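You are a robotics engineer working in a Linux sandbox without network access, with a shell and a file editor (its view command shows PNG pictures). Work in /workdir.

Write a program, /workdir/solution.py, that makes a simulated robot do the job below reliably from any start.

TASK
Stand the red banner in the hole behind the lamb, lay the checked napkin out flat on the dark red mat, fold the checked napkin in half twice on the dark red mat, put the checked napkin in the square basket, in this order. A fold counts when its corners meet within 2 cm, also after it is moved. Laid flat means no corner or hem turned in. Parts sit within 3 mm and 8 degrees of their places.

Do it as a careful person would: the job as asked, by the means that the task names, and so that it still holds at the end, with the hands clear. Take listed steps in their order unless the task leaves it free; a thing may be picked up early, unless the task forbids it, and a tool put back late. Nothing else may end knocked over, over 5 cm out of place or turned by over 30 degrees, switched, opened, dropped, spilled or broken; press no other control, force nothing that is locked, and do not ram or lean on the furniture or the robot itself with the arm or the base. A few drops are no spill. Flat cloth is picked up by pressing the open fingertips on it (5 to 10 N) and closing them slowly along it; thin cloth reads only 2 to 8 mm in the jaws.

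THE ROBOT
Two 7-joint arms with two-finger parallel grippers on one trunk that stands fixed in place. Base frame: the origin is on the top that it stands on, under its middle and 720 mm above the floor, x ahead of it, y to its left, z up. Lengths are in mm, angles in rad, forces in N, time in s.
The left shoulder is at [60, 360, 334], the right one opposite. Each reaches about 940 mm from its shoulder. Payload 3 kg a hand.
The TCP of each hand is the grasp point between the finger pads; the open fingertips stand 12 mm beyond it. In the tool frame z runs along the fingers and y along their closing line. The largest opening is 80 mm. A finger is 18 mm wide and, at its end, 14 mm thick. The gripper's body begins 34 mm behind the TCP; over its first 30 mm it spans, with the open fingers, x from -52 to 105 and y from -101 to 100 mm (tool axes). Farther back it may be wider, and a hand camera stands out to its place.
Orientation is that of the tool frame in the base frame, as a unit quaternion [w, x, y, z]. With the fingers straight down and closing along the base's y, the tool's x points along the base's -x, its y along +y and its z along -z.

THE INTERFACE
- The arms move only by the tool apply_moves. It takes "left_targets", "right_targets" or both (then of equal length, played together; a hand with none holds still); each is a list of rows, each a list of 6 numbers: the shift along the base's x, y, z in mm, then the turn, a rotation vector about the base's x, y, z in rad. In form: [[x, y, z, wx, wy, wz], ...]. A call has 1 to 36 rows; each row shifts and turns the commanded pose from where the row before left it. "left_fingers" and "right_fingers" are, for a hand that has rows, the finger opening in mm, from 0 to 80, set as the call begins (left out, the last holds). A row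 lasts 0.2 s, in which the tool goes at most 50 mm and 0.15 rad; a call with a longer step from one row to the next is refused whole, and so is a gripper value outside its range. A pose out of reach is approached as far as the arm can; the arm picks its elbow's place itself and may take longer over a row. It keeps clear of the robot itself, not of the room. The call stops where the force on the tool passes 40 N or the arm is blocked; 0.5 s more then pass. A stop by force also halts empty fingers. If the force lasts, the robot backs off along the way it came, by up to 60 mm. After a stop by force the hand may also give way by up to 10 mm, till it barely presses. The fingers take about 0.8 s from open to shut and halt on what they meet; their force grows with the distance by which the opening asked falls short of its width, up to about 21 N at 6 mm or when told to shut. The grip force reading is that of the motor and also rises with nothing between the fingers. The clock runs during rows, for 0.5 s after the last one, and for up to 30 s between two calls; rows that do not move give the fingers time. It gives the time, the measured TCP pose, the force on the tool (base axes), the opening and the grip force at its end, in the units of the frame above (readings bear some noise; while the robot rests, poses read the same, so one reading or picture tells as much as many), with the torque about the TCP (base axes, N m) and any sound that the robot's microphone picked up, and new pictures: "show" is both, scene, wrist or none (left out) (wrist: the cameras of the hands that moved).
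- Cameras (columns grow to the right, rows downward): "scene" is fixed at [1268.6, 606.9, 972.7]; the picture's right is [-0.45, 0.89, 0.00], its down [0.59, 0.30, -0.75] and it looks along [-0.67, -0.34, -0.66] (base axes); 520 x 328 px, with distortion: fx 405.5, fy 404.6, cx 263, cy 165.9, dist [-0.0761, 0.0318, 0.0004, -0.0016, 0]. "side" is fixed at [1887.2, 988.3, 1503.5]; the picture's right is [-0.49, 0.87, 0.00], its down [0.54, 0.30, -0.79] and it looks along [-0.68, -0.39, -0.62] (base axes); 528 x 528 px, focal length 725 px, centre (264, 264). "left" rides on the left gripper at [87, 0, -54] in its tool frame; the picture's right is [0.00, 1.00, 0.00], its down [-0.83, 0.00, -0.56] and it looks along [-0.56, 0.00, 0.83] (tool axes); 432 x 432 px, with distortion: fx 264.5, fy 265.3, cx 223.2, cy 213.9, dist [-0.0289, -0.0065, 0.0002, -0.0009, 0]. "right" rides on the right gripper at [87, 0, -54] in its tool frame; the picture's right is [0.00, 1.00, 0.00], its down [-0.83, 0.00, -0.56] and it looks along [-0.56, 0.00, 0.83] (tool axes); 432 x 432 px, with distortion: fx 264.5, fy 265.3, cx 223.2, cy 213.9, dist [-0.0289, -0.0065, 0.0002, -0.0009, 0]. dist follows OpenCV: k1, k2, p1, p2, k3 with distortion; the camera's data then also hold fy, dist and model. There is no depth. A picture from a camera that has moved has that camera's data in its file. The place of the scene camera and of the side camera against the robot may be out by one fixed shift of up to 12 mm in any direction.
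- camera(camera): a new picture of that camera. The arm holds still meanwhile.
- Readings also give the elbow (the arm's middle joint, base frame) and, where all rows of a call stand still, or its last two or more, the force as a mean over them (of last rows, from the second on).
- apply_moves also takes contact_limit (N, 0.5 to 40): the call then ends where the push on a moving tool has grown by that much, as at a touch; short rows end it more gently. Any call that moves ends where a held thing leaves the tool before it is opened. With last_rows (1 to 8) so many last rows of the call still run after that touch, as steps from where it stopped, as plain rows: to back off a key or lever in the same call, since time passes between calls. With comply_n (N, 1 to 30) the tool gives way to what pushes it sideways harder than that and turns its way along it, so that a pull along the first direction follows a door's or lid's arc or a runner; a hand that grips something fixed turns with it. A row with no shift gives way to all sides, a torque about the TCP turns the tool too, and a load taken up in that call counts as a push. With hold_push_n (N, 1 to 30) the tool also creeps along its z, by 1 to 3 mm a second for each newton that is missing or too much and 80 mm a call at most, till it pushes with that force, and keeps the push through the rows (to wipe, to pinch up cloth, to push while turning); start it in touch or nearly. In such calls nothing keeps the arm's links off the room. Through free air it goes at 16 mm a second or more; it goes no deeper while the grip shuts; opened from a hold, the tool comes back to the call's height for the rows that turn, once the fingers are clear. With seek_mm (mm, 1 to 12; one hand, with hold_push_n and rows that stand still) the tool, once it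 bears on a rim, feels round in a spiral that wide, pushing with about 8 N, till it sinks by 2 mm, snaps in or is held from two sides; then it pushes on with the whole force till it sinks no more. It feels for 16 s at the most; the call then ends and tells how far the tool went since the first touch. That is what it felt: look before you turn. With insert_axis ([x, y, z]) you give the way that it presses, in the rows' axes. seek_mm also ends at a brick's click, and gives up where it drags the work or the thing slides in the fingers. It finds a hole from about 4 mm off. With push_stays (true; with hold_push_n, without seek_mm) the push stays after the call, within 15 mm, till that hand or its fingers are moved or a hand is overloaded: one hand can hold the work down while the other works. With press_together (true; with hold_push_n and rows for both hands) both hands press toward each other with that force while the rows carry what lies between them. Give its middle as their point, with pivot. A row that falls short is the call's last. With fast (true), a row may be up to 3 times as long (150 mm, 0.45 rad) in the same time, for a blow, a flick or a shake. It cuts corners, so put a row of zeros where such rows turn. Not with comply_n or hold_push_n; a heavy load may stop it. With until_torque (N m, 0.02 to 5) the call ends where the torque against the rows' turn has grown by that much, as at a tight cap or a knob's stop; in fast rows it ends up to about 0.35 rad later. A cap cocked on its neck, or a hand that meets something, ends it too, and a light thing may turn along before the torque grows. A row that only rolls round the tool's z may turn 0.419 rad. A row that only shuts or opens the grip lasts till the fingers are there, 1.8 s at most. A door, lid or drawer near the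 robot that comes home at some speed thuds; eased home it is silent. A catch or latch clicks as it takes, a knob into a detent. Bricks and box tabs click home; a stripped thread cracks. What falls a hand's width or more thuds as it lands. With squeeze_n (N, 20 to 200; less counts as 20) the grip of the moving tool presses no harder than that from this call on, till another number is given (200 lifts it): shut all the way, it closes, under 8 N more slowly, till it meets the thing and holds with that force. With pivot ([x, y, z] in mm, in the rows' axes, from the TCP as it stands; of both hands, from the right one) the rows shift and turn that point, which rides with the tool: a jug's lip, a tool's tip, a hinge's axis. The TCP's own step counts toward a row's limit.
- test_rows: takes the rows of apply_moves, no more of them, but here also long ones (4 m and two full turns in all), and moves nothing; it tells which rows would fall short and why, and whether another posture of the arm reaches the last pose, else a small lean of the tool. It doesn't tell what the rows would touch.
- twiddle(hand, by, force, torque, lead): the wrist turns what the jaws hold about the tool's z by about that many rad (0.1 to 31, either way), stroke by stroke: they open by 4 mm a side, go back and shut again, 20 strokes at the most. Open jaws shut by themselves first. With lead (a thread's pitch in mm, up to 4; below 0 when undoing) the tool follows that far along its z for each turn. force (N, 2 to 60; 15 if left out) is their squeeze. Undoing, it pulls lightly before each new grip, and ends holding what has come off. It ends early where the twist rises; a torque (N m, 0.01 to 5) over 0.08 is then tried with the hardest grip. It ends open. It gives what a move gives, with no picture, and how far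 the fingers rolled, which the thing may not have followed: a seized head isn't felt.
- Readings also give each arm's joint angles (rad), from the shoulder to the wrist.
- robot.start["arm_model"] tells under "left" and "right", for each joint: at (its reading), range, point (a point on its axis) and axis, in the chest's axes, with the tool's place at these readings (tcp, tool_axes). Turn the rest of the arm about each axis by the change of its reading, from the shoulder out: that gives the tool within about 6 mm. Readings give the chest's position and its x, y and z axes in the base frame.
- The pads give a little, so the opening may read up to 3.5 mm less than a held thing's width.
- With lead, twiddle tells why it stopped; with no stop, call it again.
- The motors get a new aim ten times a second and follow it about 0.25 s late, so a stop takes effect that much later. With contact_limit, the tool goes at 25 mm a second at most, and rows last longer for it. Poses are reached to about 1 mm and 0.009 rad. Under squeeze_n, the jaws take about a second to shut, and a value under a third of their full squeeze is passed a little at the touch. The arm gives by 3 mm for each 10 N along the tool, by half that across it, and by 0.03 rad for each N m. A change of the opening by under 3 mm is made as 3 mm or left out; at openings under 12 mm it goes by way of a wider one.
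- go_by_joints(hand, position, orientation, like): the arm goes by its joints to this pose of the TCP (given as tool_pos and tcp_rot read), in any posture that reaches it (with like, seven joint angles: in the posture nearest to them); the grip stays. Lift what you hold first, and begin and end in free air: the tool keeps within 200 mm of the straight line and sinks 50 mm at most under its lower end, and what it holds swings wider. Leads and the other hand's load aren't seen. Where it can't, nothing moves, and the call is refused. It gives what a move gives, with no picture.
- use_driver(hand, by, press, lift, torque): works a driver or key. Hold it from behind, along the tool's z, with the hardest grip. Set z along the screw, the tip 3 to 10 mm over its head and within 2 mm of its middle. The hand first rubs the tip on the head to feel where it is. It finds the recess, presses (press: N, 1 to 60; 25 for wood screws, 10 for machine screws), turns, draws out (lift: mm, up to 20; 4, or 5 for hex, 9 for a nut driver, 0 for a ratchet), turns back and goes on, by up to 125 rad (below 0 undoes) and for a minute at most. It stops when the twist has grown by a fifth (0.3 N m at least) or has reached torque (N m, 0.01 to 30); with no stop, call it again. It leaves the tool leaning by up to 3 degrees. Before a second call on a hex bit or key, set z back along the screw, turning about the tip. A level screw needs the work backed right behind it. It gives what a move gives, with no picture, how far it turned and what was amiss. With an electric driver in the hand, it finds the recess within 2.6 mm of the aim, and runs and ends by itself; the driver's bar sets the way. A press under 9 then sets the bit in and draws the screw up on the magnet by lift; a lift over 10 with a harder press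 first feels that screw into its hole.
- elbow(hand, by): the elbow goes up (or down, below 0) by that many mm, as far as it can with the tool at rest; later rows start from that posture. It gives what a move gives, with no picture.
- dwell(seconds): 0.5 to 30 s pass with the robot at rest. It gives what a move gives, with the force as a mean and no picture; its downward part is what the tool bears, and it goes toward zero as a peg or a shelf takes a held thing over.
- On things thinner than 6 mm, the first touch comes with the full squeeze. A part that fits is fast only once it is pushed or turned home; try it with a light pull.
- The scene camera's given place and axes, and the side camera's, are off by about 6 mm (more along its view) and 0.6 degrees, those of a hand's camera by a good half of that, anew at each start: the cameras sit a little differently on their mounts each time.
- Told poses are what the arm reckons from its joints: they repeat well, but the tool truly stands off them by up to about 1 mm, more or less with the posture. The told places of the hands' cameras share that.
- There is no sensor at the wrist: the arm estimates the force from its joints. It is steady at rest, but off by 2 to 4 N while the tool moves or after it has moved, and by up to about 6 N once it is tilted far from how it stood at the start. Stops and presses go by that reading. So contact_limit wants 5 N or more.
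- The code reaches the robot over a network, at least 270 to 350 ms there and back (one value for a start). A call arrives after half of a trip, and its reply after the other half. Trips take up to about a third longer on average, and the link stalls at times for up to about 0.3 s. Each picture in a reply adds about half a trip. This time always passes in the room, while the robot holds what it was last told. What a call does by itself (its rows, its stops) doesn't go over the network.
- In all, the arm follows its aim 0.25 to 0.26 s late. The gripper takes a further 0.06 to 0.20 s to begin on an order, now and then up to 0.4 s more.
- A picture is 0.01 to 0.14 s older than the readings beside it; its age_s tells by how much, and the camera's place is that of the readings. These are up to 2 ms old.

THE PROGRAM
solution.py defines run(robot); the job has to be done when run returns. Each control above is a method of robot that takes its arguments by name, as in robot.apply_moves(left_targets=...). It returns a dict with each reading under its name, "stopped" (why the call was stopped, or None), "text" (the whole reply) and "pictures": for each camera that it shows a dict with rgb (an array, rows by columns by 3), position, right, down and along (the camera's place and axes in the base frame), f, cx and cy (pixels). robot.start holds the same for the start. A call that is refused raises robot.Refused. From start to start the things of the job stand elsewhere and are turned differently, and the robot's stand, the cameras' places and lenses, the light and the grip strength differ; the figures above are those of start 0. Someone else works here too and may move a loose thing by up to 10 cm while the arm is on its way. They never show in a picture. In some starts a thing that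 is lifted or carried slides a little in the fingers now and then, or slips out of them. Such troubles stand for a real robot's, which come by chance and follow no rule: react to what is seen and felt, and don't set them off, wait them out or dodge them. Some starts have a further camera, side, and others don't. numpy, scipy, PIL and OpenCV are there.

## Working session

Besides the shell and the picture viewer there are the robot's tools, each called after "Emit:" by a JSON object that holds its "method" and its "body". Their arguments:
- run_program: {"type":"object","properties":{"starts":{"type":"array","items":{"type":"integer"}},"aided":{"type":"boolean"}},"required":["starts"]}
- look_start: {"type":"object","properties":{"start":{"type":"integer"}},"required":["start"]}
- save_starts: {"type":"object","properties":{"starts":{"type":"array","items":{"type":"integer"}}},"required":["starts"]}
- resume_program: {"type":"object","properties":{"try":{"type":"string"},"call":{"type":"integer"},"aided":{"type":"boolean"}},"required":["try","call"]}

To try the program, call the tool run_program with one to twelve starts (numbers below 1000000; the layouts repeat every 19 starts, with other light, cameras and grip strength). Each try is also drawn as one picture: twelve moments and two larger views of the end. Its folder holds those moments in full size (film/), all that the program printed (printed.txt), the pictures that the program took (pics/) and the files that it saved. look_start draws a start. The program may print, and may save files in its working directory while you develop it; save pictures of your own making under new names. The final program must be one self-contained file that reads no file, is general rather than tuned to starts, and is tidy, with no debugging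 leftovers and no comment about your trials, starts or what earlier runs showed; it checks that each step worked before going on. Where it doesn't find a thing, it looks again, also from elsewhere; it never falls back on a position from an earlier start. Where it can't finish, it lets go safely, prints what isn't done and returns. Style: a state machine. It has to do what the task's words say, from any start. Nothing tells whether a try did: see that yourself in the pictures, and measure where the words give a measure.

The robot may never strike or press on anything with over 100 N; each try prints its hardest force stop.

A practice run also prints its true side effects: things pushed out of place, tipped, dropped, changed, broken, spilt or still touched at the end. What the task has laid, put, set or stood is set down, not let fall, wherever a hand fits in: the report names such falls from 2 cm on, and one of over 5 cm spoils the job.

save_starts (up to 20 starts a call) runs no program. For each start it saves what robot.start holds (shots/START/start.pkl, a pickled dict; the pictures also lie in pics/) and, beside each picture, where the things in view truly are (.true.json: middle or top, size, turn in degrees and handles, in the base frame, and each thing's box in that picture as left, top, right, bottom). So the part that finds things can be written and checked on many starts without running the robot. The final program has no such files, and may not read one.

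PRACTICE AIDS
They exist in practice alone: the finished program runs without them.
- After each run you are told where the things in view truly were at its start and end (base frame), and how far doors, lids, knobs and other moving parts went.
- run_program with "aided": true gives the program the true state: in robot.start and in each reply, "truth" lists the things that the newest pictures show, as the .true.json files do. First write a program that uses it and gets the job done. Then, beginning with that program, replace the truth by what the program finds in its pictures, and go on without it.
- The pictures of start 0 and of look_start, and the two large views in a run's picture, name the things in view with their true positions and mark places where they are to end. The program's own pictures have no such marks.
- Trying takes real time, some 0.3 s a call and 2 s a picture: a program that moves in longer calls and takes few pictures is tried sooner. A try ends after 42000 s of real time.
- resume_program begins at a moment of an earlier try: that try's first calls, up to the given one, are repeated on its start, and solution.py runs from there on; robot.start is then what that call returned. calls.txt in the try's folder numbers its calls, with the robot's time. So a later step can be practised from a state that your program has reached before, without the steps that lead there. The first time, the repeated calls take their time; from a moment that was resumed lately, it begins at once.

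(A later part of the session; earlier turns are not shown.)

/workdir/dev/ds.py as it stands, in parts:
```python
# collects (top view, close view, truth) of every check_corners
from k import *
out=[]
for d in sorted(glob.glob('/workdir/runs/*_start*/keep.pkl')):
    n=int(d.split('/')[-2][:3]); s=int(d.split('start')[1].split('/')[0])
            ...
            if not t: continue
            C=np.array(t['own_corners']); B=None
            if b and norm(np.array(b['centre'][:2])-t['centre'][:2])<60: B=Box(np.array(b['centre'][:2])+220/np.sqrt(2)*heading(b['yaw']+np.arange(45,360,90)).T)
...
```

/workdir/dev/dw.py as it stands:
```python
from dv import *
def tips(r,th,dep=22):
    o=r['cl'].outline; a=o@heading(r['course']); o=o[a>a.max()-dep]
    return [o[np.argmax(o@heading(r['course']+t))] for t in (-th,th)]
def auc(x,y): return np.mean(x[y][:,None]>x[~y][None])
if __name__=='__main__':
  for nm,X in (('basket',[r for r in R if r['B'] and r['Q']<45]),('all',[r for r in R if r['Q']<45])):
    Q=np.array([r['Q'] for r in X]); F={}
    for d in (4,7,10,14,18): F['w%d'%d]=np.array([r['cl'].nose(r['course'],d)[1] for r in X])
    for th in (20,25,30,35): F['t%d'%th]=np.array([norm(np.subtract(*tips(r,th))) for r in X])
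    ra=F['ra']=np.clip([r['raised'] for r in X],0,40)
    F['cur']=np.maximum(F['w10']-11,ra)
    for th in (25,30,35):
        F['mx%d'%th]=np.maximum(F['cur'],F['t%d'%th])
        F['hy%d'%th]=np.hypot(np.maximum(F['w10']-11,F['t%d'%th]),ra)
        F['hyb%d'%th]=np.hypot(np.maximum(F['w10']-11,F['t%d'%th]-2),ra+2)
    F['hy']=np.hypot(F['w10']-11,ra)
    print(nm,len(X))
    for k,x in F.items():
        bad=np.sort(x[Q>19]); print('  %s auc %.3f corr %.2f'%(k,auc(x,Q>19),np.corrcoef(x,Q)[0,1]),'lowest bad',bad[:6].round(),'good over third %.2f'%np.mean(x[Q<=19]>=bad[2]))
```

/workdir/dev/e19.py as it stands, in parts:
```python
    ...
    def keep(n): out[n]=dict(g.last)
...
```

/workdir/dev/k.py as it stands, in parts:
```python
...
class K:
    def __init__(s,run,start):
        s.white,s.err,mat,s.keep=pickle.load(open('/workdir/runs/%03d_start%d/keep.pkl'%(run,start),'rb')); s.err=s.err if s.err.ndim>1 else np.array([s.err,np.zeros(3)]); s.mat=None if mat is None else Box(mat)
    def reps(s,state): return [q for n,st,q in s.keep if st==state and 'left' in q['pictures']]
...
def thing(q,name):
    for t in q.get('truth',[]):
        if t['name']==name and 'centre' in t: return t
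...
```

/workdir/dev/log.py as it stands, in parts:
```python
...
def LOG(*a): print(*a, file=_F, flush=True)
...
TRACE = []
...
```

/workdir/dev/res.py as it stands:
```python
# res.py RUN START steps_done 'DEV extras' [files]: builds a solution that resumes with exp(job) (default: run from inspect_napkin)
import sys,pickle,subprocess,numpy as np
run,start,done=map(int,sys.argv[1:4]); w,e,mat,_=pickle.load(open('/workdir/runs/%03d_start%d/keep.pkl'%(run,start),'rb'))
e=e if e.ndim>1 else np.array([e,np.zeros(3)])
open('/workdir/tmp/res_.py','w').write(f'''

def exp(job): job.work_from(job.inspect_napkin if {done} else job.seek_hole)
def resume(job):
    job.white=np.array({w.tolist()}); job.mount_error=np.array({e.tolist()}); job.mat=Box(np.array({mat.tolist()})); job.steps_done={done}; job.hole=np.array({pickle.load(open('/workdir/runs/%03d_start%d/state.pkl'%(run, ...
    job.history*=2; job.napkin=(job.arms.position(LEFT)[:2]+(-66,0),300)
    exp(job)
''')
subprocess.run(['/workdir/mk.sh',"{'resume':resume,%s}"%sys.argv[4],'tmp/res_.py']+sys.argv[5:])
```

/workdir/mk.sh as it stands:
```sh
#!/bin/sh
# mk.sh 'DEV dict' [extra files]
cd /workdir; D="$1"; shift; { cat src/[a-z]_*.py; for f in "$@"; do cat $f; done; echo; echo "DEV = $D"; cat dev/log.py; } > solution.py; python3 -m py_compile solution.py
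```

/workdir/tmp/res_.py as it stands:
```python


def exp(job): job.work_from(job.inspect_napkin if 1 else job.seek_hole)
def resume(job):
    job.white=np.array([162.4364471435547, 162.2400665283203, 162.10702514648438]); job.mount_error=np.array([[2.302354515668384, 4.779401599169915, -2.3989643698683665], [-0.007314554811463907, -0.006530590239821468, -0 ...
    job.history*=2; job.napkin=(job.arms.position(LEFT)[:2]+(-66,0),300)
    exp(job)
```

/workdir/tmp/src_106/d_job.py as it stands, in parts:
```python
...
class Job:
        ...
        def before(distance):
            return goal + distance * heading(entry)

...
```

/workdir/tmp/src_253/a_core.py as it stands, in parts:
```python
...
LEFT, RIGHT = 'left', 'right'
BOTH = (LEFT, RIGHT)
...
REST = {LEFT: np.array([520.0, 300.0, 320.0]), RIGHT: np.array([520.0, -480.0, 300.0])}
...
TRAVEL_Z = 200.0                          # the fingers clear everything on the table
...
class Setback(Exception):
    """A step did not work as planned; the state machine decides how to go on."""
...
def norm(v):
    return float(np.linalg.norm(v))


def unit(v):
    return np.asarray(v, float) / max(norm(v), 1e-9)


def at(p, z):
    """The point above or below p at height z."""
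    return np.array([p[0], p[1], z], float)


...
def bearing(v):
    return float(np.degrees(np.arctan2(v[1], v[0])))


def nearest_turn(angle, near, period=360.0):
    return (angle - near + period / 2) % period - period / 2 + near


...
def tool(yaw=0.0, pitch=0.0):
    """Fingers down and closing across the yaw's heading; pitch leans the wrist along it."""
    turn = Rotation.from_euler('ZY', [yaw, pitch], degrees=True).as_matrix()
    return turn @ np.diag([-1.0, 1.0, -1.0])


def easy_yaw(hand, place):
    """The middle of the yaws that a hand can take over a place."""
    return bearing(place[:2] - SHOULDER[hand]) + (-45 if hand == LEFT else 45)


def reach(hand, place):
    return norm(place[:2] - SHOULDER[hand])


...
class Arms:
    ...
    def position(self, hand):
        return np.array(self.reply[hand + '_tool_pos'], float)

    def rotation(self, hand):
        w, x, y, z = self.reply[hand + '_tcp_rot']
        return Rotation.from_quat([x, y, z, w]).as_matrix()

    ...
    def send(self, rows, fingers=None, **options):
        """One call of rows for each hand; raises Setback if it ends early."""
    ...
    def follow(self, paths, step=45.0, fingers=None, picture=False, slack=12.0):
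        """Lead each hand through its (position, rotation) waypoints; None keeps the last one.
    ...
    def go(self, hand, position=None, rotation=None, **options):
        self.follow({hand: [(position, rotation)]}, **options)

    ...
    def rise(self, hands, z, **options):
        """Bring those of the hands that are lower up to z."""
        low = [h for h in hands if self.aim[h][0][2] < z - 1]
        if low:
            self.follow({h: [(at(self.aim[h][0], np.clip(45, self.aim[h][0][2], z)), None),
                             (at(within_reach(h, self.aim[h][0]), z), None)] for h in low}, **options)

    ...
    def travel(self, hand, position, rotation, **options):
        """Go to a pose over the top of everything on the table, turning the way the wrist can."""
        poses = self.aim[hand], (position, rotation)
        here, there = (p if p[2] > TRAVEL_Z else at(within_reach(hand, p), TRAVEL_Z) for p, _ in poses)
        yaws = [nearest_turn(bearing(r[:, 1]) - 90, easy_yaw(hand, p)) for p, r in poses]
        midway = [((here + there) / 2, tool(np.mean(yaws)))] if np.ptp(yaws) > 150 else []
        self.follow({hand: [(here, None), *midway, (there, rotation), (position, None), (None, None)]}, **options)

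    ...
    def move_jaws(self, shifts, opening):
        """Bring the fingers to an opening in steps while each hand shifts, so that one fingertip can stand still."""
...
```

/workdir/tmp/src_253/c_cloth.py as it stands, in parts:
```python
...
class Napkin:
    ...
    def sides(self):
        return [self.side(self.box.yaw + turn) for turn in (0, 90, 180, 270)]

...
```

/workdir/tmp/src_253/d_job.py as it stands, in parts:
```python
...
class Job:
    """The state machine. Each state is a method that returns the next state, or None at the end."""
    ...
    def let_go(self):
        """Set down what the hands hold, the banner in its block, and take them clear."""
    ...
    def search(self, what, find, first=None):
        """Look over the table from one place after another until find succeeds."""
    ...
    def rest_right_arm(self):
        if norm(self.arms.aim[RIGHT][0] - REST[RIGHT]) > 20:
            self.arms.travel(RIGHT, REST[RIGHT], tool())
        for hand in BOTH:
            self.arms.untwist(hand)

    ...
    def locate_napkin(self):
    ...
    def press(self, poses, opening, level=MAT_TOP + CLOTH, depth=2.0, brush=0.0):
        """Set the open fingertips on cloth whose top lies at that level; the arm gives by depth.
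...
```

View /workdir/tmp/m.png

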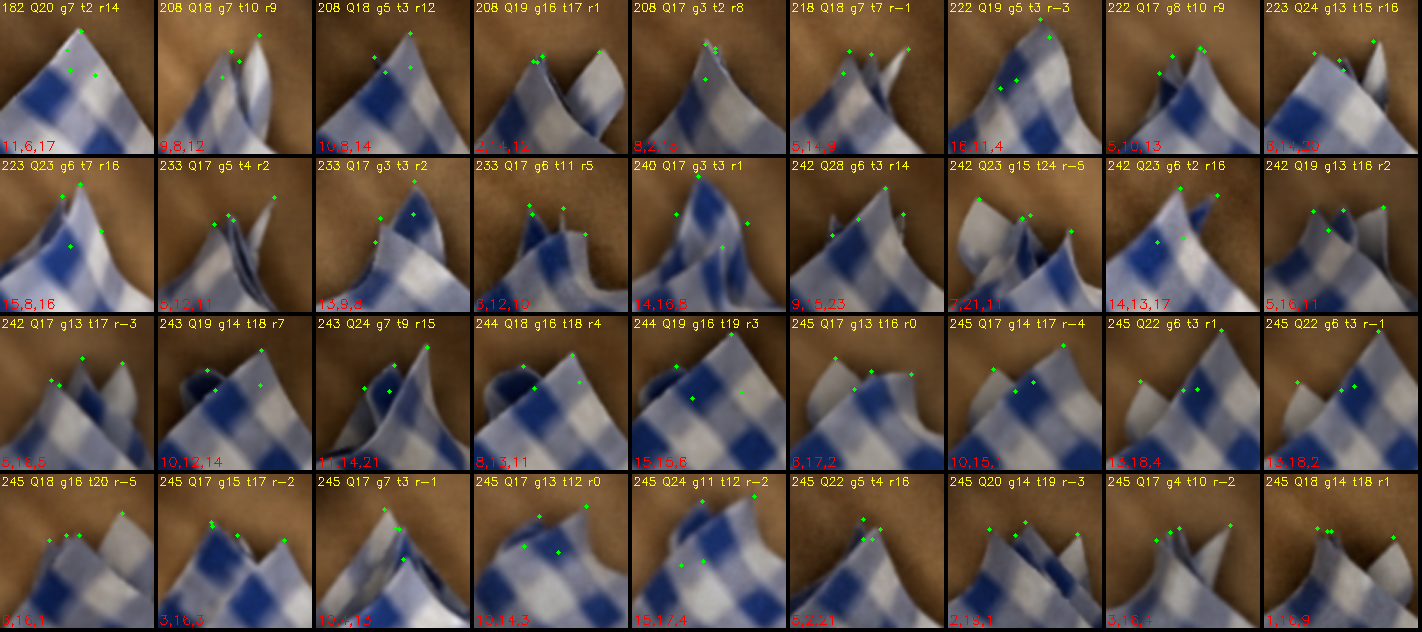

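```bash
cd /workdir/dev; grep -l "dwell" x*.py e*.py | tr '\n' ' '; grep -h "dwell" x*.py | cut -c1-220 | head; cat > dt.py <<'EOF'
from dw import *
for a,b in zip(R,R[1:]):
    if a['id'][:2]==b['id'][:2] and b['id'][2]-a['id'][2]<14:
        L=open('/workdir/runs/%03d_start%d/log.txt'%a['id'][:2]).read().split('\n')
        act=[l.split()[1][:3] for l in L if l.startswith('==') and a['id'][2]<=int(l.split()[-1])<b['id'][2] and 'check' not in l]
        if act==['nip']: print(a['id'][:2],'B' if a['B'] else 'm','Q%.0f'%a['Q'],'%d,%d,%d'%tuple(a['S']),'g%.0f'%a['gap'],*act,'Q%.0f'%b['Q'],'%d,%d,%d'%tuple(b['S']))
EOF
python3 dt.py; ls x8*.py; cat x88.py | head -30; grep -l "nip\|gather_corners" x*.py | tr '\n' ' '
```

```text
x48.py x69.py         self.arms.robot.dwell(seconds=hold); see('press%d' % hold)
        if wait: arms.robot.dwell(seconds=wait)
(181, 387) m Q16 10,10,14 g47 nip Q15 6,11,14
(181, 388) m Q19 19,9,7 g1 nip Q17 4,13,10
(208, 400) m Q20 7,17,7 g19 nip Q18 8,13,8
(208, 405) B Q31 4,23,21 g22 nip Q10 6,9,3
(208, 411) B Q19 2,14,12 g16 nip Q17 8,2,15
(218, 414) B Q32 5,30,11 g26 nip Q16 5,16,6
(218, 416) B Q15 4,14,2 g14 nip Q15 8,10,7
(223, 431) m Q24 6,10,22 g16 nip Q23 4,5,22
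(223, 431) B Q24 6,14,20 g13 nip Q26 7,13,22
(223, 432) m Q20 9,6,17 g14 nip Q20 8,7,17
(223, 435) B Q37 5,34,19 g31 nip Q15 3,12,9
(225, 431) m Q41 16,40,10 g24 nip Q40 15,39,11
(226, 437) m Q30 14,29,4 g16 nip Q34 15,33,5
(231, 432) m Q16 6,10,10 g15 nip Q16 7,11,9
(233, 447) m Q11 4,9,4 g17 nip Q12 3,10,6
(233, 458) m Q21 5,20,4 g23 nip Q24 5,22,7
(242, 468) B Q23 7,21,11 g15 nip Q13 3,9,10
(242, 469) m Q18 8,15,1 g18 nip Q22 9,18,5
(242, 474) m Q12 6,6,11 g15 nip Q12 6,10,9
(242, 481) m Q15 8,9,7 g14 nip Q14 8,7,8
(242, 484) m Q21 10,16,7 g14 nip Q18 9,13,8
(248, 486) m Q15 12,14,11 g22 nip Q18 17,7,5
x8.py
x80.py
x81.py
x82.py
x83.py
x84.py
x85.py
x86.py
x87.py
x88.py

def _fa(self):
    hems = self.napkin.side(90)
    grip, _ = hems.middle_grip(DEV['inset'], 1)
    opposite = grip + 124 * left_of(hems.along) + 3 * hems.along
    ridge = self.pinch_ridge([(grip, hems.along), (opposite, hems.along)], 46); print([self.arms.opening(h) for h in BOTH])
    start = self.mat.nearest(RUNWAY_START, -45)
    self.lay_doubled(ridge, start, RUNWAY)
    self.napkin, self.trailing = (start + 160 * heading(RUNWAY), 220), RUNWAY + 135
    return self.inspect_napkin
_fa.__name__ = 'fold_again'; Job.fold_again = _fa
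x54.py x55.py x57.py x60.py x63.py x64.py x66.py x80.py x81.py x82.py x83.py 
```

```bash
cd /workdir; cat > dev/x89.py <<'EOF'

def exp89(job):
    arms = job.arms; R = arms.robot
    def say(t): Q = arms.reply; print(t, Q['right_tool_pos'], Q['right_wrist_force'], Q['right_gripper_width'], Q['right_joint angles'], Q['stopped'] or '')
    say('start'); y = arms.rotation(RIGHT)[:, 1]; out = at(unit(y[:2]) * np.sign(y[1]), 0)
    R.camera(camera='right')
    for w in (14.5, 3):
        try: arms.send({RIGHT: [np.r_[-18.5 / 3 * out, 0, 0, 0], np.zeros(6)]}, w, show='wrist')
        except Setback as e: pass
        say(w)
EOF
./mk.sh "{'resume':exp89}" dev/x89.py
```

```text
(no output)
```

Emit:
{"method": "resume_program", "body": {"try": "253_start512", "call": 55, "aided": true}}

```text
start 512: the program ran to its end; ended at 180 s after 3 calls; force stops 1, the hardest at 185 N; side effects: checked napkin is still touched; picture: runs/254_start512/film.png
truly, at the start (base frame, mm): plaster lamb middle [271.0, 226.0, 40.0], turned 153.0 degrees; easter banner middle [408.0, 218.0, 73.0], turned -81.0 degrees; checked napkin middle [599.0, 322.0, 11.0], its own corners [[504.0, 440.0, 1.0], [507.0, 224.0, 1.0], [690.0, 192.0, 1.0], [683.0, 427.0, 1.0]], 48% lying open; dark red mat top [406.0, -148.0, 4.0], turned -91.0 degrees; square basket top [361.0, 413.0, 5.0], turned -90.0 degrees; square basket middle [361.0, 413.0, 15.0], turned -90.0 degrees; white egg middle [546.0, 742.0, 71.0], turned 0.0 degrees; dark red mat middle [406.0, -148.0, 2.0], turned -91.0 degrees; white egg middle [494.0, 794.0, 71.0], turned 0.0 degrees; banner block middle [404.0, 245.0, 12.0], turned -81.0 degrees; dye bowl middle [290.0, 750.0, 80.0], turned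 0.0 degrees; boiled egg tray middle [520.0, 820.0, 50.0], turned 90.0 degrees
truly, at the end (base frame, mm): plaster lamb middle [271.0, 225.0, 40.0], turned 153.0 degrees; easter banner middle [334.0, 191.0, 71.0], turned -31.0 degrees; checked napkin middle [477.0, -106.0, 6.0], its own corners [[627.0, 52.0, 5.0], [347.0, 25.0, 4.0], [333.0, -255.0, 10.0], [628.0, -246.0, 5.0]], 98% lying open; dark red mat top [406.0, -148.0, 4.0], turned -91.0 degrees; square basket top [361.0, 413.0, 5.0], turned -90.0 degrees; dark red mat middle [406.0, -148.0, 2.0], turned -91.0 degrees; banner block middle [405.0, 245.0, 12.0], turned -82.0 degrees; square basket middle [361.0, 413.0, 15.0], turned -90.0 degrees
start [353.7, 29.7, 17.7] [0.2, -0.1, -0.5] 17.9 [0.827, 0.49, 0.075, 2.393, -0.143, 0.26, 0.243] stopped in row 2 (right hand): the force on the tool passed its limit at 185 N (the readings are from after the stop); the commanded pose is now the measured one
14.5 [357.7, 25.6, 17.8] [-0.2, -0.1, -0.5] 14.1 [0.815, 0.489, 0.075, 2.395, -0.143, 0.258, 0.23] 
3 [362.2, 21.2, 17.9] [-1.9, 0.2, -0.8] 3.1 [0.801, 0.487, 0.075, 2.398, -0.143, 0.257, 0.218] 
t=180 real 9
```

```bash
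cd /workdir; ls runs/254_start512/pics | tail -12 | tr '\n' ' '; python3 - <<'EOF'
import cv2,glob,numpy as np
fs=sorted(glob.glob('/workdir/runs/254_start512/pics/*right.png'))[-3:]
ims=[cv2.resize(cv2.imread(f)[190:370,130:310],None,fx=2,fy=2,interpolation=cv2.INTER_CUBIC) for f in fs]
ims.append(cv2.resize(cv2.imread('/workdir/runs/253_start512/pics/070_left.png'),(360,360)))
cv2.imwrite('/workdir/tmp/m.png',np.hstack(ims))
EOF
```

```text
079_right.json 079_right.png 080_right.json 080_right.png 081_right.json 081_right.png 
```

View /workdir/tmp/m.png

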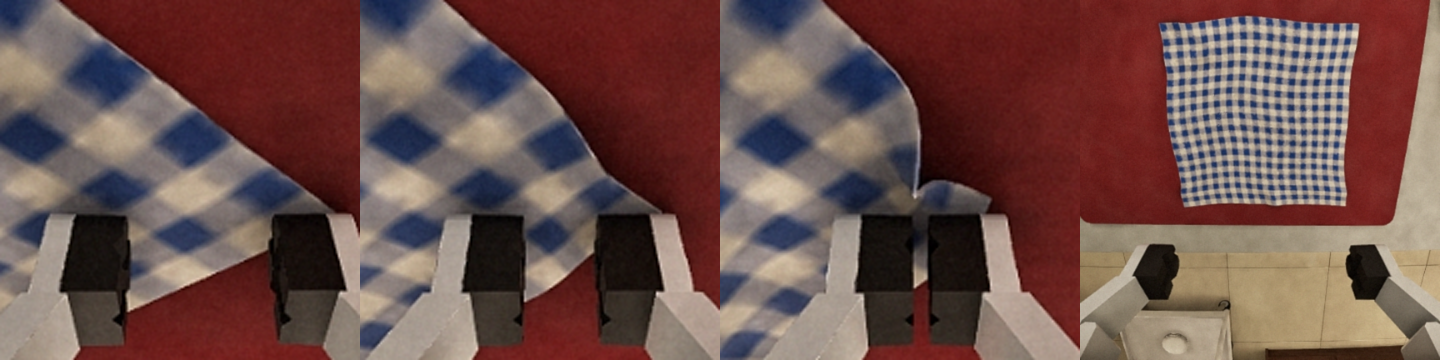

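```bash
cd /workdir/dev; cat > dz.py <<'EOF'
from k import *
import re
out=[]; DS=[]
for d in sorted(glob.glob('/workdir/runs/*_start*/keep.pkl')):
    n=int(d.split('/')[-2][:3]); s=int(d.split('start')[1].split('/')[0])
    if n not in (181,182,208,218,222,223,233,242,245): continue
    k=K(n,s); L=open(d.replace('keep.pkl','log.txt')).read()
    m=re.search(r'== (fold_once|tidy_top_corner) after call (\d+)',L)
    if not m: continue
    q=[q for c,st,q in k.keep if c<=int(m[2])][-1]; C=np.array(thing(q,'checked napkin')['own_corners']); i=np.argmax(C[:,:2]@(-1,1))
    cc=[np.array(thing(q,'checked napkin')['own_corners']) for c,st,q in k.keep if st=='check_corners']
    if not cc: continue
    e=np.array(thing(k.keep[-1][2],'checked napkin')['own_corners'])
    out.append((m[1][0],C[i,2],'%d/%d z%.1f m%.0f e%.0f'%(n,s,C[i,2],cc[0][i,2]-4,e[i,2]-5)))
for f in 'ft': print(f,' | '.join(o[2] for o in sorted(out) if o[0]==f))
EOF
python3 dz.py
```

```text
f 181/386 z5.0 m1 e5 | 181/387 z5.0 m1 e5 | 181/389 z5.0 m1 e5 | 182/391 z5.0 m4 e5 | 182/392 z5.0 m14 e5 | 182/394 z5.0 m4 e5 | 182/395 z5.0 m5 e10 | 182/396 z5.0 m5 e9 | 182/398 z5.0 m11 e7 | 208/401 z5.0 m7 e12 | 208/402 z5.0 m9 e5 | 208/403 z5.0 m8 e6 | 208/406 z5.0 m14 e15 | 208/407 z5.0 m11 e17 | 208/408 z5.0 m6 e6 | 208/409 z5.0 m9 e4 | 208/410 z5.0 m7 e5 | 208/411 z5.0 m13 e16 | 218/412 z5.0 m2 e12 | 218/413 z5.0 m7 e10 | 218/415 z5.0 m5 e6 | 218/416 z5.0 m10 e12 | 218/418 z5.0 m8 e12 | 218/419 z5.0 m7 e13 | 218/420 z5.0 m6 e15 | 218/424 z5.0 m3 e7 | 218/427 z5.0 m6 e7 | 222/428 z5.0 m6 e6 | 222/431 z5.0 m13 e1 | 222/433 z5.0 m13 e6 | 223/428 z5.0 m15 e9 | 223/430 z5.0 m6 e7 | 223/432 z5.0 m19 e14 | 223/433 z5.0 m5 e5 | 223/443 z5.0 m7 e9 | 223/446 z5.0 m4 e4 | 182/397 z6.0 m14 e10 | 182/399 z6.0 m6 e6 | 222/436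 z6.0 m5 e5 | 218/421 z7.0 m14 e11 | 223/436 z7.0 m14 e8 | 222/430 z9.0 m5 e2 | 222/443 z9.0 m6 e9 | 222/429 z10.0 m15 e10 | 222/432 z10.0 m13 e27 | 223/429 z10.0 m6 e5 | 222/437 z11.0 m16 e9 | 222/446 z11.0 m6 e12 | 222/434 z12.0 m10 e6 | 222/435 z12.0 m24 e22 | 223/434 z13.0 m13 e6 | 208/404 z14.0 m8 e11 | 223/437 z14.0 m13 e6 | 208/405 z15.0 m17 e6 | 223/431 z15.0 m23 e22 | 208/400 z16.0 m1 e1 | 218/417 z16.0 m6 e10 | 181/388 z17.0 m1 e0 | 182/390 z17.0 m20 e22 | 218/414 z24.0 m37 e15 | 223/435 z26.0 m21 e4
t 233/449 z5.0 m11 e11 | 233/458 z5.0 m4 e2 | 233/462 z5.0 m6 e1 | 242/470 z5.0 m9 e5 | 242/481 z5.0 m4 e3 | 242/484 z5.0 m3 e4 | 245/483 z5.0 m5 e2 | 245/485 z5.0 m18 e1 | 242/472 z6.0 m6 e5 | 242/468 z7.0 m8 e1 | 242/469 z7.0 m2 e5 | 233/450 z8.0 m7 e3 | 233/465 z8.0 m8 e11 | 242/471 z8.0 m8 e20 | 245/503 z8.0 m7 e2 | 233/457 z9.0 m4 e11 | 242/475 z9.0 m5 e2 | 245/478 z9.0 m13 e4 | 233/451 z10.0 m13 e8 | 242/473 z10.0 m3 e5 | 245/482 z10.0 m7 e2 | 233/448 z11.0 m5 e6 | 245/500 z11.0 m8 e1 | 233/461 z12.0 m5 e2 | 242/466 z13.0 m6 e8 | 245/476 z13.0 m6 e3 | 245/480 z13.0 m6 e6 | 233/447 z14.0 m5 e4 | 233/452 z14.0 m8 e3 | 242/467 z14.0 m11 e18 | 242/474 z14.0 m12 e6 | 245/477 z14.0 m3 e2 | 245/479 z14.0 m5 e1 | 245/487 z14.0 m5 e2 | 233/453 z15.0 m7 e9
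```

```bash
cd /workdir; cat > dev/x90.py <<'EOF'

def _stress(self):
    import re
    arms = self.arms; V = DEV['depths']; res = {v: [] for v in V}; cnt = {v: 0 for v in V}; pleats = {v: 0 for v in V}
    for n in range(DEV['rounds']):
        self.rest_right_arm(); napkin = self.locate_napkin()
        if napkin.share < 0.85: break
        for i, side in enumerate(napkin.sides()):
            corner = side.first; v = V[(4 * n + i) % len(V)]; outward = at(-corner.inward, 0)
            hand = min(BOTH, key=lambda hand: abs(reach(hand, corner.ideal) - 600))
            other = LEFT if hand == RIGHT else RIGHT
            stage = 'go'
            try:
                if norm(arms.aim[other][0] - REST[other]) > 20: arms.travel(other, REST[other], tool())
                place = corner.ideal + 27 * corner.inward
                yaw = nearest_turn(bearing(outward) + 90, easy_yaw(hand, place), 180)
                LOG('VAR', v); cnt[v] += 1; stage = 'p'
                self.press({hand: (place, tool(yaw))}, 40, depth=v, brush=-45 * corner.inward if n == 0 else 0)
                if arms.reply['stopped']: raise Setback(arms.reply['stopped'])
                stage = 'c'; arms.move_jaws({hand: -18.5 * outward}, 3)
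                stage = 'o'; arms.move_jaws({hand: 22.5 * outward}, 48)
                stage = 'r'; arms.rise([hand], TRAVEL_Z, step=45)
            except Setback as e:
                m = re.search(r'at (\d+) N', str(e)); res[v].append('%s%d:%s' % (stage, n, m[1] if m else str(e)[:30]))
                self.let_go()
    print({v: (cnt[v], *res[v]) for v in V}); TRACE.clear()
    raise Stop
_stress.__name__ = 'tidy_top_corner'; Job.tidy_top_corner = _stress
EOF
./mk.sh "{'depths':(0.6,1.2,2.4),'rounds':9}" dev/x90.py
```

```text
(no output)
```

Emit:
{"method": "run_program", "body": {"starts": [488,489,490,491,492,493,494,495], "aided": true}}

```text
start 488: the program ran to its end; ended at 1023 s after 454 calls; force stops 0; side effects: none; picture: runs/255_start488/film.png
truly, at the start (base frame, mm): plaster lamb middle [285.0, 226.0, 40.0], turned -171.0 degrees; easter banner middle [445.0, 206.0, 73.0], turned -69.0 degrees; checked napkin middle [599.0, 322.0, 11.0], its own corners [[504.0, 440.0, 1.0], [507.0, 224.0, 1.0], [690.0, 192.0, 1.0], [683.0, 427.0, 1.0]], 48% lying open; dark red mat top [447.0, -157.0, 4.0], turned -90.0 degrees; square basket top [361.0, 413.0, 5.0], turned -90.0 degrees; square basket middle [361.0, 413.0, 15.0], turned -90.0 degrees; banner block middle [435.0, 232.0, 12.0], turned -69.0 degrees; dye bowl middle [290.0, 750.0, 80.0], turned 0.0 degrees; dark red mat middle [447.0, -157.0, 2.0], turned -90.0 degrees; white egg middle [546.0, 742.0, 71.0], turned 0.0 degrees; white egg middle [494.0, 794.0, 71.0], turned 0.0 degrees
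truly, at the end (base frame, mm): plaster lamb middle [286.0, 226.0, 40.0], turned -171.0 degrees; easter banner middle [355.0, 222.0, 71.0], turned -24.0 degrees; checked napkin middle [479.0, -133.0, 6.0], its own corners [[607.0, 46.0, 5.0], [361.0, -33.0, 5.0], [353.0, -301.0, 5.0], [642.0, -249.0, 5.0]], 98% lying open; dark red mat top [447.0, -157.0, 4.0], turned -90.0 degrees; square basket top [361.0, 413.0, 5.0], turned -90.0 degrees; dark red mat middle [447.0, -157.0, 2.0], turned -90.0 degrees; small t-shirt middle [369.0, -584.0, 52.0], its own corners (two of the hem, then the upper outer ends) [[479.0, -559.0, 55.0], [476.0, -634.0, 49.0], [397.0, -651.0, 51.0], [400.0, -521.0, 52.0]], the middle of its top edge [480.0, -582.0, 51.0], 29% lying open; folded t-shirt middle [376.0, -582.0, 31.0], turned -89.0 degrees; folded t-shirt middle [387.0, -589.0, 10.0], turned -91.0 degrees
{0.6: (12,), 1.2: (12,), 2.4: (12,)}
tidy t=1023 real 1576

start 489: the program ran to its end; ended at 654 s after 276 calls; force stops 1, the hardest at 149 N; side effects: checked napkin is still touched; picture: runs/255_start489/film.png
truly, at the start (base frame, mm): plaster lamb middle [251.0, 217.0, 40.0], turned -159.0 degrees; easter banner middle [406.0, 202.0, 73.0], turned -100.0 degrees; checked napkin middle [599.0, 322.0, 11.0], its own corners [[504.0, 440.0, 1.0], [507.0, 224.0, 1.0], [690.0, 192.0, 1.0], [683.0, 427.0, 1.0]], 48% lying open; dark red mat top [420.0, -154.0, 4.0], turned -91.0 degrees; square basket top [361.0, 413.0, 5.0], turned -90.0 degrees; dark red mat middle [420.0, -154.0, 2.0], turned -91.0 degrees; square basket middle [361.0, 413.0, 15.0], turned -90.0 degrees; banner block middle [411.0, 229.0, 12.0], turned -100.0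 degrees; white egg middle [546.0, 742.0, 71.0], turned 0.0 degrees; white egg middle [494.0, 794.0, 71.0], turned 0.0 degrees; dye bowl middle [290.0, 750.0, 80.0], turned 0.0 degrees
truly, at the end (base frame, mm): plaster lamb middle [251.0, 217.0, 40.0], turned -159.0 degrees; easter banner middle [315.0, 217.0, 71.0], turned -39.0 degrees; checked napkin middle [528.0, -529.0, 115.0], its own corners [[514.0, -465.0, 42.0], [526.0, -486.0, 263.0], [552.0, -523.0, 36.0], [570.0, -609.0, 8.0]], 16% lying open; dark red mat top [420.0, -154.0, 4.0], turned -91.0 degrees; square basket top [361.0, 413.0, 5.0], turned -90.0 degrees; small t-shirt middle [369.0, -584.0, 52.0], its own corners (two of the hem, then the upper outer ends) [[479.0, -559.0, 55.0], [476.0, -634.0, 49.0], [397.0, -651.0, 51.0], [400.0, -522.0, 52.0]], the middle of its top edge [480.0, -582.0, 50.0], 29% lying open; folded t-shirt middle [376.0, -582.0, 31.0], turned -89.0 degrees; banner block middle [408.0, 229.0, 12.0], turned -100.0 degrees; folded t-shirt middle [387.0, -589.0, 10.0], turned -91.0 degrees; square basket middle [361.0, 413.0, 15.0], turned -90.0 degrees
tidy_top_corner: the napkin is not to be seen
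inspect_napkin: the napkin is not to be seen
inspect_napkin: the napkin is not to be seen
inspect_napkin: the napkin is not to be seen
Giving up: inspect_napkin does not succeed.
Not done: lay the napkin out flat on the mat.
Not done: fold the napkin in half.
Not done: fold the napkin in half again.
Not done: put the napkin in the basket.
seek plan [0.48] fetc [0.63] spre [0.98] smoo [1.00] Ur Ur tidy [0.16] [0.16] [0.16] t=654 real 1097

start 490: the program ran to its end; ended at 1052 s after 457 calls; force stops 3, the hardest at 234 N; side effects: none; picture: runs/255_start490/film.png
truly, at the start (base frame, mm): plaster lamb middle [286.0, 211.0, 40.0], turned -159.0 degrees; easter banner middle [460.0, 209.0, 73.0], turned -105.0 degrees; checked napkin middle [599.0, 322.0, 11.0], its own corners [[504.0, 440.0, 1.0], [507.0, 224.0, 1.0], [690.0, 192.0, 1.0], [683.0, 427.0, 1.0]], 48% lying open; dark red mat top [432.0, -155.0, 4.0], turned -90.0 degrees; square basket top [361.0, 413.0, 5.0], turned -90.0 degrees; dark red mat middle [432.0, -155.0, 2.0], turned -90.0 degrees; banner block middle [467.0, 235.0, 12.0], turned -105.0 degrees; square basket middle [361.0, 413.0, 15.0], turned -90.0 degrees
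truly, at the end (base frame, mm): plaster lamb middle [286.0, 211.0, 40.0], turned -160.0 degrees; easter banner middle [352.0, 215.0, 71.0], turned -26.0 degrees; checked napkin middle [462.0, -121.0, 6.0], its own corners [[604.0, 43.0, 5.0], [341.0, -1.0, 12.0], [320.0, -275.0, 5.0], [613.0, -248.0, 5.0]], 99% lying open; dark red mat top [432.0, -155.0, 4.0], turned -90.0 degrees; square basket top [361.0, 413.0, 5.0], turned -90.0 degrees; dark red mat middle [432.0, -155.0, 2.0], turned -90.0 degrees; small t-shirt middle [369.0, -584.0, 52.0], its own corners (two of the hem, then the upper outer ends) [[479.0, -559.0, 55.0], [476.0, -634.0, 49.0], [397.0, -651.0, 51.0], [400.0, -521.0, 52.0]], the middle of its top edge [480.0, -582.0, 51.0], 29% lying open; folded t-shirt middle [376.0, -582.0, 31.0], turned -89.0 degrees; folded t-shirt middle [387.0, -589.0, 10.0], turned -91.0 degrees
{0.6: (12, 'c6:41'), 1.2: (12, 'c2:234'), 2.4: (12, 'p0:172')}
tidy t=1051 real 1528

start 491: the program ran to its end; ended at 1041 s after 466 calls; force stops 1, the hardest at 63 N; side effects: none; picture: runs/255_start491/film.png
truly, at the start (base frame, mm): plaster lamb middle [229.0, 228.0, 40.0], turned -163.0 degrees; easter banner middle [341.0, 224.0, 73.0], turned -95.0 degrees; checked napkin middle [599.0, 322.0, 11.0], its own corners [[504.0, 440.0, 1.0], [507.0, 224.0, 1.0], [690.0, 192.0, 1.0], [683.0, 427.0, 1.0]], 48% lying open; dark red mat top [404.0, -149.0, 4.0], turned -91.0 degrees; square basket top [361.0, 413.0, 5.0], turned -90.0 degrees; square basket middle [361.0, 413.0, 15.0], turned -90.0 degrees; white egg middle [546.0, 742.0, 71.0], turned 0.0 degrees; banner block middle [343.0, 251.0, 12.0], turned -95.0 degrees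; white egg middle [494.0, 794.0, 71.0], turned 0.0 degrees; dark red mat middle [404.0, -149.0, 2.0], turned -91.0 degrees; dye bowl middle [290.0, 750.0, 80.0], turned 0.0 degrees; boiled egg tray middle [520.0, 820.0, 50.0], turned 90.0 degrees
truly, at the end (base frame, mm): plaster lamb middle [229.0, 228.0, 40.0], turned -164.0 degrees; easter banner middle [294.0, 226.0, 71.0], turned -32.0 degrees; checked napkin middle [449.0, -153.0, 6.0], its own corners [[592.0, 14.0, 5.0], [343.0, -49.0, 10.0], [310.0, -308.0, 5.0], [602.0, -281.0, 5.0]], 98% lying open; dark red mat top [404.0, -149.0, 4.0], turned -91.0 degrees; square basket top [361.0, 413.0, 5.0], turned -90.0 degrees; dark red mat middle [404.0, -149.0, 2.0], turned -91.0 degrees; small t-shirt middle [369.0, -584.0, 52.0], its own corners (two of the hem, then the upper outer ends) [[479.0, -559.0, 55.0], [476.0, -634.0, 49.0], [397.0, -651.0, 51.0], [400.0, -521.0, 52.0]], the middle of its top edge [480.0, -582.0, 51.0], 29% lying open; folded t-shirt middle [376.0, -582.0, 31.0], turned -89.0 degrees; folded t-shirt middle [387.0, -589.0, 10.0], turned -91.0 degrees
{0.6: (12,), 1.2: (12,), 2.4: (12, 'p6:63')}
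tidy t=1040 real 1551

start 492: the program ran to its end; ended at 1062 s after 464 calls; force stops 2, the hardest at 141 N; side effects: none; picture: runs/255_start492/film.png
truly, at the start (base frame, mm): plaster lamb middle [267.0, 217.0, 40.0], turned -179.0 degrees; easter banner middle [392.0, 206.0, 73.0], turned -73.0 degrees; checked napkin middle [599.0, 322.0, 11.0], its own corners [[504.0, 440.0, 1.0], [507.0, 224.0, 1.0], [690.0, 192.0, 1.0], [683.0, 427.0, 1.0]], 48% lying open; dark red mat top [424.0, -152.0, 4.0], turned -92.0 degrees; square basket top [361.0, 413.0, 5.0], turned -90.0 degrees; square basket middle [361.0, 413.0, 15.0], turned -90.0 degrees; dark red mat middle [424.0, -152.0, 2.0], turned -92.0 degrees; white egg middle [546.0, 742.0, 71.0], turned 0.0 degrees; white egg middle [494.0, 794.0, 71.0], turned 0.0 degrees; dye bowl middle [290.0, 750.0, 80.0], turned 0.0 degrees; boiled egg tray middle [520.0, 820.0, 50.0], turned 90.0 degrees; banner block middle [383.0, 232.0, 12.0], turned -73.0 degrees; white egg middle [546.0, 846.0, 71.0], turned 0.0 degrees
truly, at the end (base frame, mm): plaster lamb middle [267.0, 217.0, 40.0], turned -179.0 degrees; easter banner middle [336.0, 204.0, 71.0], turned -28.0 degrees; checked napkin middle [472.0, -116.0, 5.0], its own corners [[621.0, 41.0, 5.0], [333.0, 32.0, 5.0], [344.0, -255.0, 5.0], [617.0, -254.0, 5.0]], 99% lying open; dark red mat top [424.0, -152.0, 4.0], turned -92.0 degrees; square basket top [361.0, 413.0, 5.0], turned -90.0 degrees; dark red mat middle [424.0, -152.0, 2.0], turned -92.0 degrees; small t-shirt middle [369.0, -584.0, 52.0], its own corners (two of the hem, then the upper outer ends) [[479.0, -559.0, 55.0], [476.0, -634.0, 49.0], [397.0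, -651.0, 51.0], [400.0, -521.0, 52.0]], the middle of its top edge [480.0, -582.0, 51.0], 29% lying open; folded t-shirt middle [376.0, -582.0, 31.0], turned -89.0 degrees; folded t-shirt middle [387.0, -589.0, 10.0], turned -91.0 degrees
{0.6: (12,), 1.2: (12, 'p1:105'), 2.4: (12, 'p2:141')}
tidy t=1062 real 1526

start 493: the program ran to its end; ended at 1102 s after 483 calls; force stops 0; side effects: none; picture: runs/255_start493/film.png
truly, at the start (base frame, mm): plaster lamb middle [271.0, 226.0, 40.0], turned 153.0 degrees; easter banner middle [408.0, 218.0, 73.0], turned -81.0 degrees; checked napkin middle [599.0, 322.0, 11.0], its own corners [[504.0, 440.0, 1.0], [507.0, 224.0, 1.0], [690.0, 192.0, 1.0], [683.0, 427.0, 1.0]], 48% lying open; dark red mat top [406.0, -148.0, 4.0], turned -91.0 degrees; square basket top [361.0, 413.0, 5.0], turned -90.0 degrees; dark red mat middle [406.0, -148.0, 2.0], turned -91.0 degrees; banner block middle [404.0, 245.0, 12.0], turned -81.0 degrees; white egg middle [546.0, 742.0, 71.0], turned 0.0 degrees; dye bowl middle [290.0, 750.0, 80.0], turned 0.0 degrees; square basket middle [361.0, 413.0, 15.0], turned -90.0 degrees; white egg middle [494.0, 794.0, 71.0], turned 0.0 degrees; boiled egg tray middle [520.0, 820.0, 50.0], turned 90.0 degrees; white egg middle [546.0, 846.0, 71.0], turned 0.0 degrees
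truly, at the end (base frame, mm): plaster lamb middle [271.0, 225.0, 40.0], turned 153.0 degrees; easter banner middle [333.0, 190.0, 71.0], turned -32.0 degrees; checked napkin middle [488.0, -101.0, 5.0], its own corners [[632.0, 64.0, 5.0], [342.0, 40.0, 6.0], [352.0, -250.0, 5.0], [638.0, -234.0, 5.0]], 98% lying open; dark red mat top [406.0, -148.0, 4.0], turned -91.0 degrees; square basket top [361.0, 413.0, 5.0], turned -90.0 degrees; dark red mat middle [406.0, -148.0, 2.0], turned -91.0 degrees; small t-shirt middle [369.0, -584.0, 52.0], its own corners (two of the hem, then the upper outer ends) [[479.0, -559.0, 55.0], [476.0, -634.0, 49.0], [397.0, -651.0, 51.0], [400.0, -521.0, 52.0]], the middle of its top edge [480.0, -582.0, 51.0], 29% lying open; folded t-shirt middle [376.0, -582.0, 31.0], turned -89.0 degrees; folded t-shirt middle [387.0, -589.0, 10.0], turned -91.0 degrees
{0.6: (12,), 1.2: (12,), 2.4: (12,)}
tidy t=1102 real 1597

start 494: the program ran to its end; ended at 743 s after 328 calls; force stops 1, the hardest at 122 N; side effects: none; picture: runs/255_start494/film.png
truly, at the start (base frame, mm): plaster lamb middle [226.0, 230.0, 40.0], turned 152.0 degrees; easter banner middle [435.0, 214.0, 73.0], turned -84.0 degrees; checked napkin middle [599.0, 322.0, 11.0], its own corners [[504.0, 440.0, 1.0], [507.0, 224.0, 1.0], [690.0, 192.0, 1.0], [683.0, 427.0, 1.0]], 48% lying open; dark red mat top [447.0, -151.0, 4.0], turned -90.0 degrees; square basket top [361.0, 413.0, 5.0], turned -90.0 degrees; square basket middle [361.0, 413.0, 15.0], turned -90.0 degrees; white egg middle [546.0, 742.0, 71.0], turned 0.0 degrees; banner block middle [432.0, 241.0, 12.0], turned -84.0 degrees; dark red mat middle [447.0,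 -151.0, 2.0], turned -90.0 degrees; white egg middle [494.0, 794.0, 71.0], turned 0.0 degrees; dye bowl middle [290.0, 750.0, 80.0], turned 0.0 degrees
truly, at the end (base frame, mm): plaster lamb middle [226.0, 231.0, 40.0], turned 152.0 degrees; easter banner middle [287.0, 193.0, 71.0], turned -37.0 degrees; checked napkin middle [540.0, -290.0, 15.0], its own corners [[653.0, -334.0, 5.0], [497.0, -101.0, 5.0], [468.0, -393.0, 5.0], [570.0, -446.0, 5.0]], 50% lying open; dark red mat top [447.0, -151.0, 4.0], turned -90.0 degrees; square basket top [361.0, 413.0, 5.0], turned -90.0 degrees; small t-shirt middle [369.0, -584.0, 52.0], its own corners (two of the hem, then the upper outer ends) [[479.0, -559.0, 55.0], [476.0, -634.0, 49.0], [397.0, -651.0, 51.0], [400.0, -521.0, 52.0]], the middle of its top edge [480.0, -582.0, 51.0], 29% lying open; folded t-shirt middle [376.0, -582.0, 31.0], turned -89.0 degrees; dark red mat middle [447.0, -151.0, 2.0], turned -90.0 degrees; folded t-shirt middle [387.0, -589.0, 10.0], turned -91.0 degrees
{0.6: (8,), 1.2: (8,), 2.4: (8, 'p5:122')}
tidy t=742 real 1014

start 495: the program ran to its end; ended at 1019 s after 466 calls; force stops 1, the hardest at 146 N; side effects: none; picture: runs/255_start495/film.png
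truly, at the start (base frame, mm): plaster lamb middle [292.0, 217.0, 40.0], turned 162.0 degrees; easter banner middle [437.0, 200.0, 73.0], turned -83.0 degrees; checked napkin middle [599.0, 322.0, 11.0], its own corners [[504.0, 440.0, 1.0], [507.0, 224.0, 1.0], [690.0, 192.0, 1.0], [683.0, 427.0, 1.0]], 48% lying open; dark red mat top [414.0, -150.0, 4.0], turned -90.0 degrees; square basket top [361.0, 413.0, 5.0], turned -90.0 degrees; square basket middle [361.0, 413.0, 15.0], turned -90.0 degrees; white egg middle [546.0, 742.0, 71.0], turned 0.0 degrees; dye bowl middle [290.0, 750.0, 80.0], turned 0.0 degrees; white egg middle [494.0, 794.0, 71.0], turned 0.0 degrees; dark red mat middle [414.0, -150.0, 2.0], turned -90.0 degrees; boiled egg tray middle [520.0, 820.0, 50.0], turned 90.0 degrees; banner block middle [433.0, 227.0, 12.0], turned -83.0 degrees; white egg middle [546.0, 846.0, 71.0], turned 0.0 degrees; white egg middle [494.0, 898.0, 71.0], turned 0.0 degrees
truly, at the end (base frame, mm): plaster lamb middle [291.0, 217.0, 40.0], turned 162.0 degrees; easter banner middle [358.0, 190.0, 71.0], turned -28.0 degrees; checked napkin middle [473.0, -114.0, 5.0], its own corners [[613.0, 47.0, 5.0], [331.0, 29.0, 5.0], [332.0, -269.0, 5.0], [623.0, -247.0, 5.0]], 100% lying open; dark red mat top [414.0, -150.0, 4.0], turned -90.0 degrees; square basket top [361.0, 413.0, 5.0], turned -90.0 degrees; dark red mat middle [414.0, -150.0, 2.0], turned -90.0 degrees; small t-shirt middle [369.0, -584.0, 52.0], its own corners (two of the hem, then the upper outer ends) [[479.0, -559.0, 55.0], [476.0, -634.0, 49.0], [397.0, -651.0, 51.0], [400.0, -521.0, 52.0]], the middle of its top edge [480.0, -582.0, 51.0], 29% lying open; folded t-shirt middle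 [376.0, -582.0, 31.0], turned -89.0 degrees; folded t-shirt middle [387.0, -589.0, 10.0], turned -91.0 degrees
{0.6: (12,), 1.2: (12,), 2.4: (12, 'p7:146')}
tidy t=1019 real 1507
```

```bash
cd /workdir/dev; cat > sx.py <<'EOF'
import re,glob,sys,numpy as np,collections
W=collections.defaultdict(list); Z=collections.defaultdict(list); FZ=collections.defaultdict(list)
for d in sorted(glob.glob('/workdir/runs/%s_start*'%sys.argv[1])):
    L=open(d+'/log.txt').read(); parts=L.split('VAR '); 
    def naps(t): return [np.array([[float(x) for x in c.split(',')] for c in m.split()]) for m in re.findall(r'nap ((?:-?\d+,-?\d+,-?\d+ ){4})',t)]
    for j,p in enumerate(parts[1:],1):
        v=p.split('\n')[0]; before=naps(''.join(parts[:j]))[-1]; after=naps(''.join(parts[j:]))
        calls=re.findall(r'#(\d+) t\d+ (\w) \[([^\]]*)\] F\[([^\]]*)\] w([\d.]+) j\S+(.*)',p)
        low=[(c,h,np.array(eval(P)),eval(F),float(w),s) for c,h,P,F,w,s in calls if eval(P)[2]<21]
        if not low: continue
        i=np.argmin(np.linalg.norm(before[:,:2]-low[0][2][:2],axis=1)); rel=before[i]-low[0][2]; out=(before[i]-before.mean(0))[:2]; out/=np.linalg.norm(out)
        W[v].append(min(l[4] for l in low)); FZ[v].append(np.mean([l[3][2] for l in low]))
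        if after and before[i,2]>7: Z[v].append('%d>%d'%(before[i,2],after[0][i,2]))
        elif after and after[0][i,2]>7: Z[v].append('(%d>%d)'%(before[i,2],after[0][i,2]))
        for l in low:
            if 'limit' in l[5]: print(d[-3:],v,'call',l[0],l[1],'corner',i,'z%.0f'%before[i,2],'along %.1f aside %.1f'%(rel[:2]@out,np.cross(out,rel[:2])),'tcpz',l[2][2],'w',l[4],re.sub(r'\(.*?\)|stopped in|the force on the tool passed its limit|;.*','',l[5]))
for v in W: print(v,len(W[v]),'pleat share %.2f'%np.mean(np.array(W[v])<2.85),'Fz %.1f'%np.mean(FZ[v]),*Z[v])
EOF
python3 sx.py 255 2>&1 | grep -v -i "deprec\|np.cross"
```

```text
489 2.4 call 225 r corner 1 z5 along 27.0 aside -3.4 tcpz 17.8 w 39.8   row 13 :  at 149 N 
490 2.4 call 77 r corner 1 z5 along 25.6 aside 0.5 tcpz 17.9 w 34.2   row 26 :  at 172 N 
490 1.2 call 168 r corner 1 z5 along -3.3 aside 5.0 tcpz 17.7 w 38.4   row 2 :  at 234 N 
490 0.6 call 324 r corner 3 z5 along 28.9 aside 2.6 tcpz 17.8 w 40.3   row 2 :  at 41 N 
491 2.4 call 360 r corner 1 z5 along -1.1 aside -2.9 tcpz 18.8 w 39.5   row 13 :  at 63 N 
492 1.2 call 102 r corner 3 z5 along 22.6 aside 2.5 tcpz 17.8 w 39.5   row 12 :  at 105 N 
492 2.4 call 146 r corner 3 z5 along 24.6 aside 2.5 tcpz 17.8 w 39.8   row 12 :  at 141 N 
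494 2.4 call 287 r corner 3 z5 along 22.6 aside 1.3 tcpz 18.5 w 40.6   row 13 :  at 122 N 
495 2.4 call 393 l corner 0 z5 along 31.5 aside 0.8 tcpz 17.5 w 40.0   row 13 :  at 146 N 
0.6 86 pleat share 0.73 Fz 1.2 8>5 (5>36) (6>9) 11>11
1.2 85 pleat share 0.69 Fz 2.7 (5>43) 9>8 (5>10) (5>10)
2.4 85 pleat share 0.68 Fz 4.7 10>5 (5>264) 8>5 10>11 11>6 10>5 9>6 8>5 9>6 (5>11)
```

```bash
cd /workdir; grep -n "== tidy" runs/255_start492/log.txt; cat > dev/x91.py <<'EOF'

def exp(job):
    import re
    arms = job.arms; job.locate_napkin()
    for pitch, aside, ci in DEV['scans']:
        ev = []; job.locate_napkin()
        C = np.array(TR['checked napkin']['own_corners']); out = unit((C[ci] - C.mean(0))[:2]); hand = LEFT
        rot = tool(nearest_turn(bearing(out) + 90, easy_yaw(hand, C[ci]), 180), pitch)
        edge = min((rot @ (s * 9, 0, 12) for s in (-1, 1)), key=lambda p: p[2]) if pitch else rot @ (0, 0, 12)
        side = unit((rot @ (1, 0, 0))[:2]) * np.sign((rot.T @ edge)[0]) if pitch else np.zeros(2)
        z = 5.6 - edge[2]
        arms.travel(hand, at(C[ci, :2] - 27 * out, z + 14), rot, fingers=40)
        for n, along in enumerate(np.arange(35, 21, -0.3)):
            if n % 6 == 0: arms.go(hand, picture=True); tip = np.array(TR['checked napkin']['own_corners'])[ci]
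            p = tip[:2] - along * out - edge[:2] + aside * side
            try: arms.follow({hand: [(at(p, z + 5), None), (at(p, z + 2), None), (at(p, z - 2.4), None), (None, None), (None, None), (None, None), (at(p, z + 5), None)]}, step=[8, 3, 1.1, 1, 1, 1, 4])
            except Setback as e:
                m = re.search(r'at (\d+) N', str(e)); arms.go(hand, picture=True); t = np.array(TR['checked napkin']['own_corners'])[ci]
                ev.append('%.1f:%s%s' % (along, m and m[1], np.round(arms.rotation(hand).T @ (t - arms.position(hand)), 1).tolist()))
                with suppress(Setback): arms.go(hand, at(p, z + 5), rot)
        print(pitch, aside, ci, *ev); arms.rise([hand], 200)
EOF
python3 dev/res.py 255 492 1 "'scans':[(0,0,0),(12,0,0),(0,0,3),(12,0,3)]" dev/x91.py
```

```text
75:== tidy_top_corner after call 50
```

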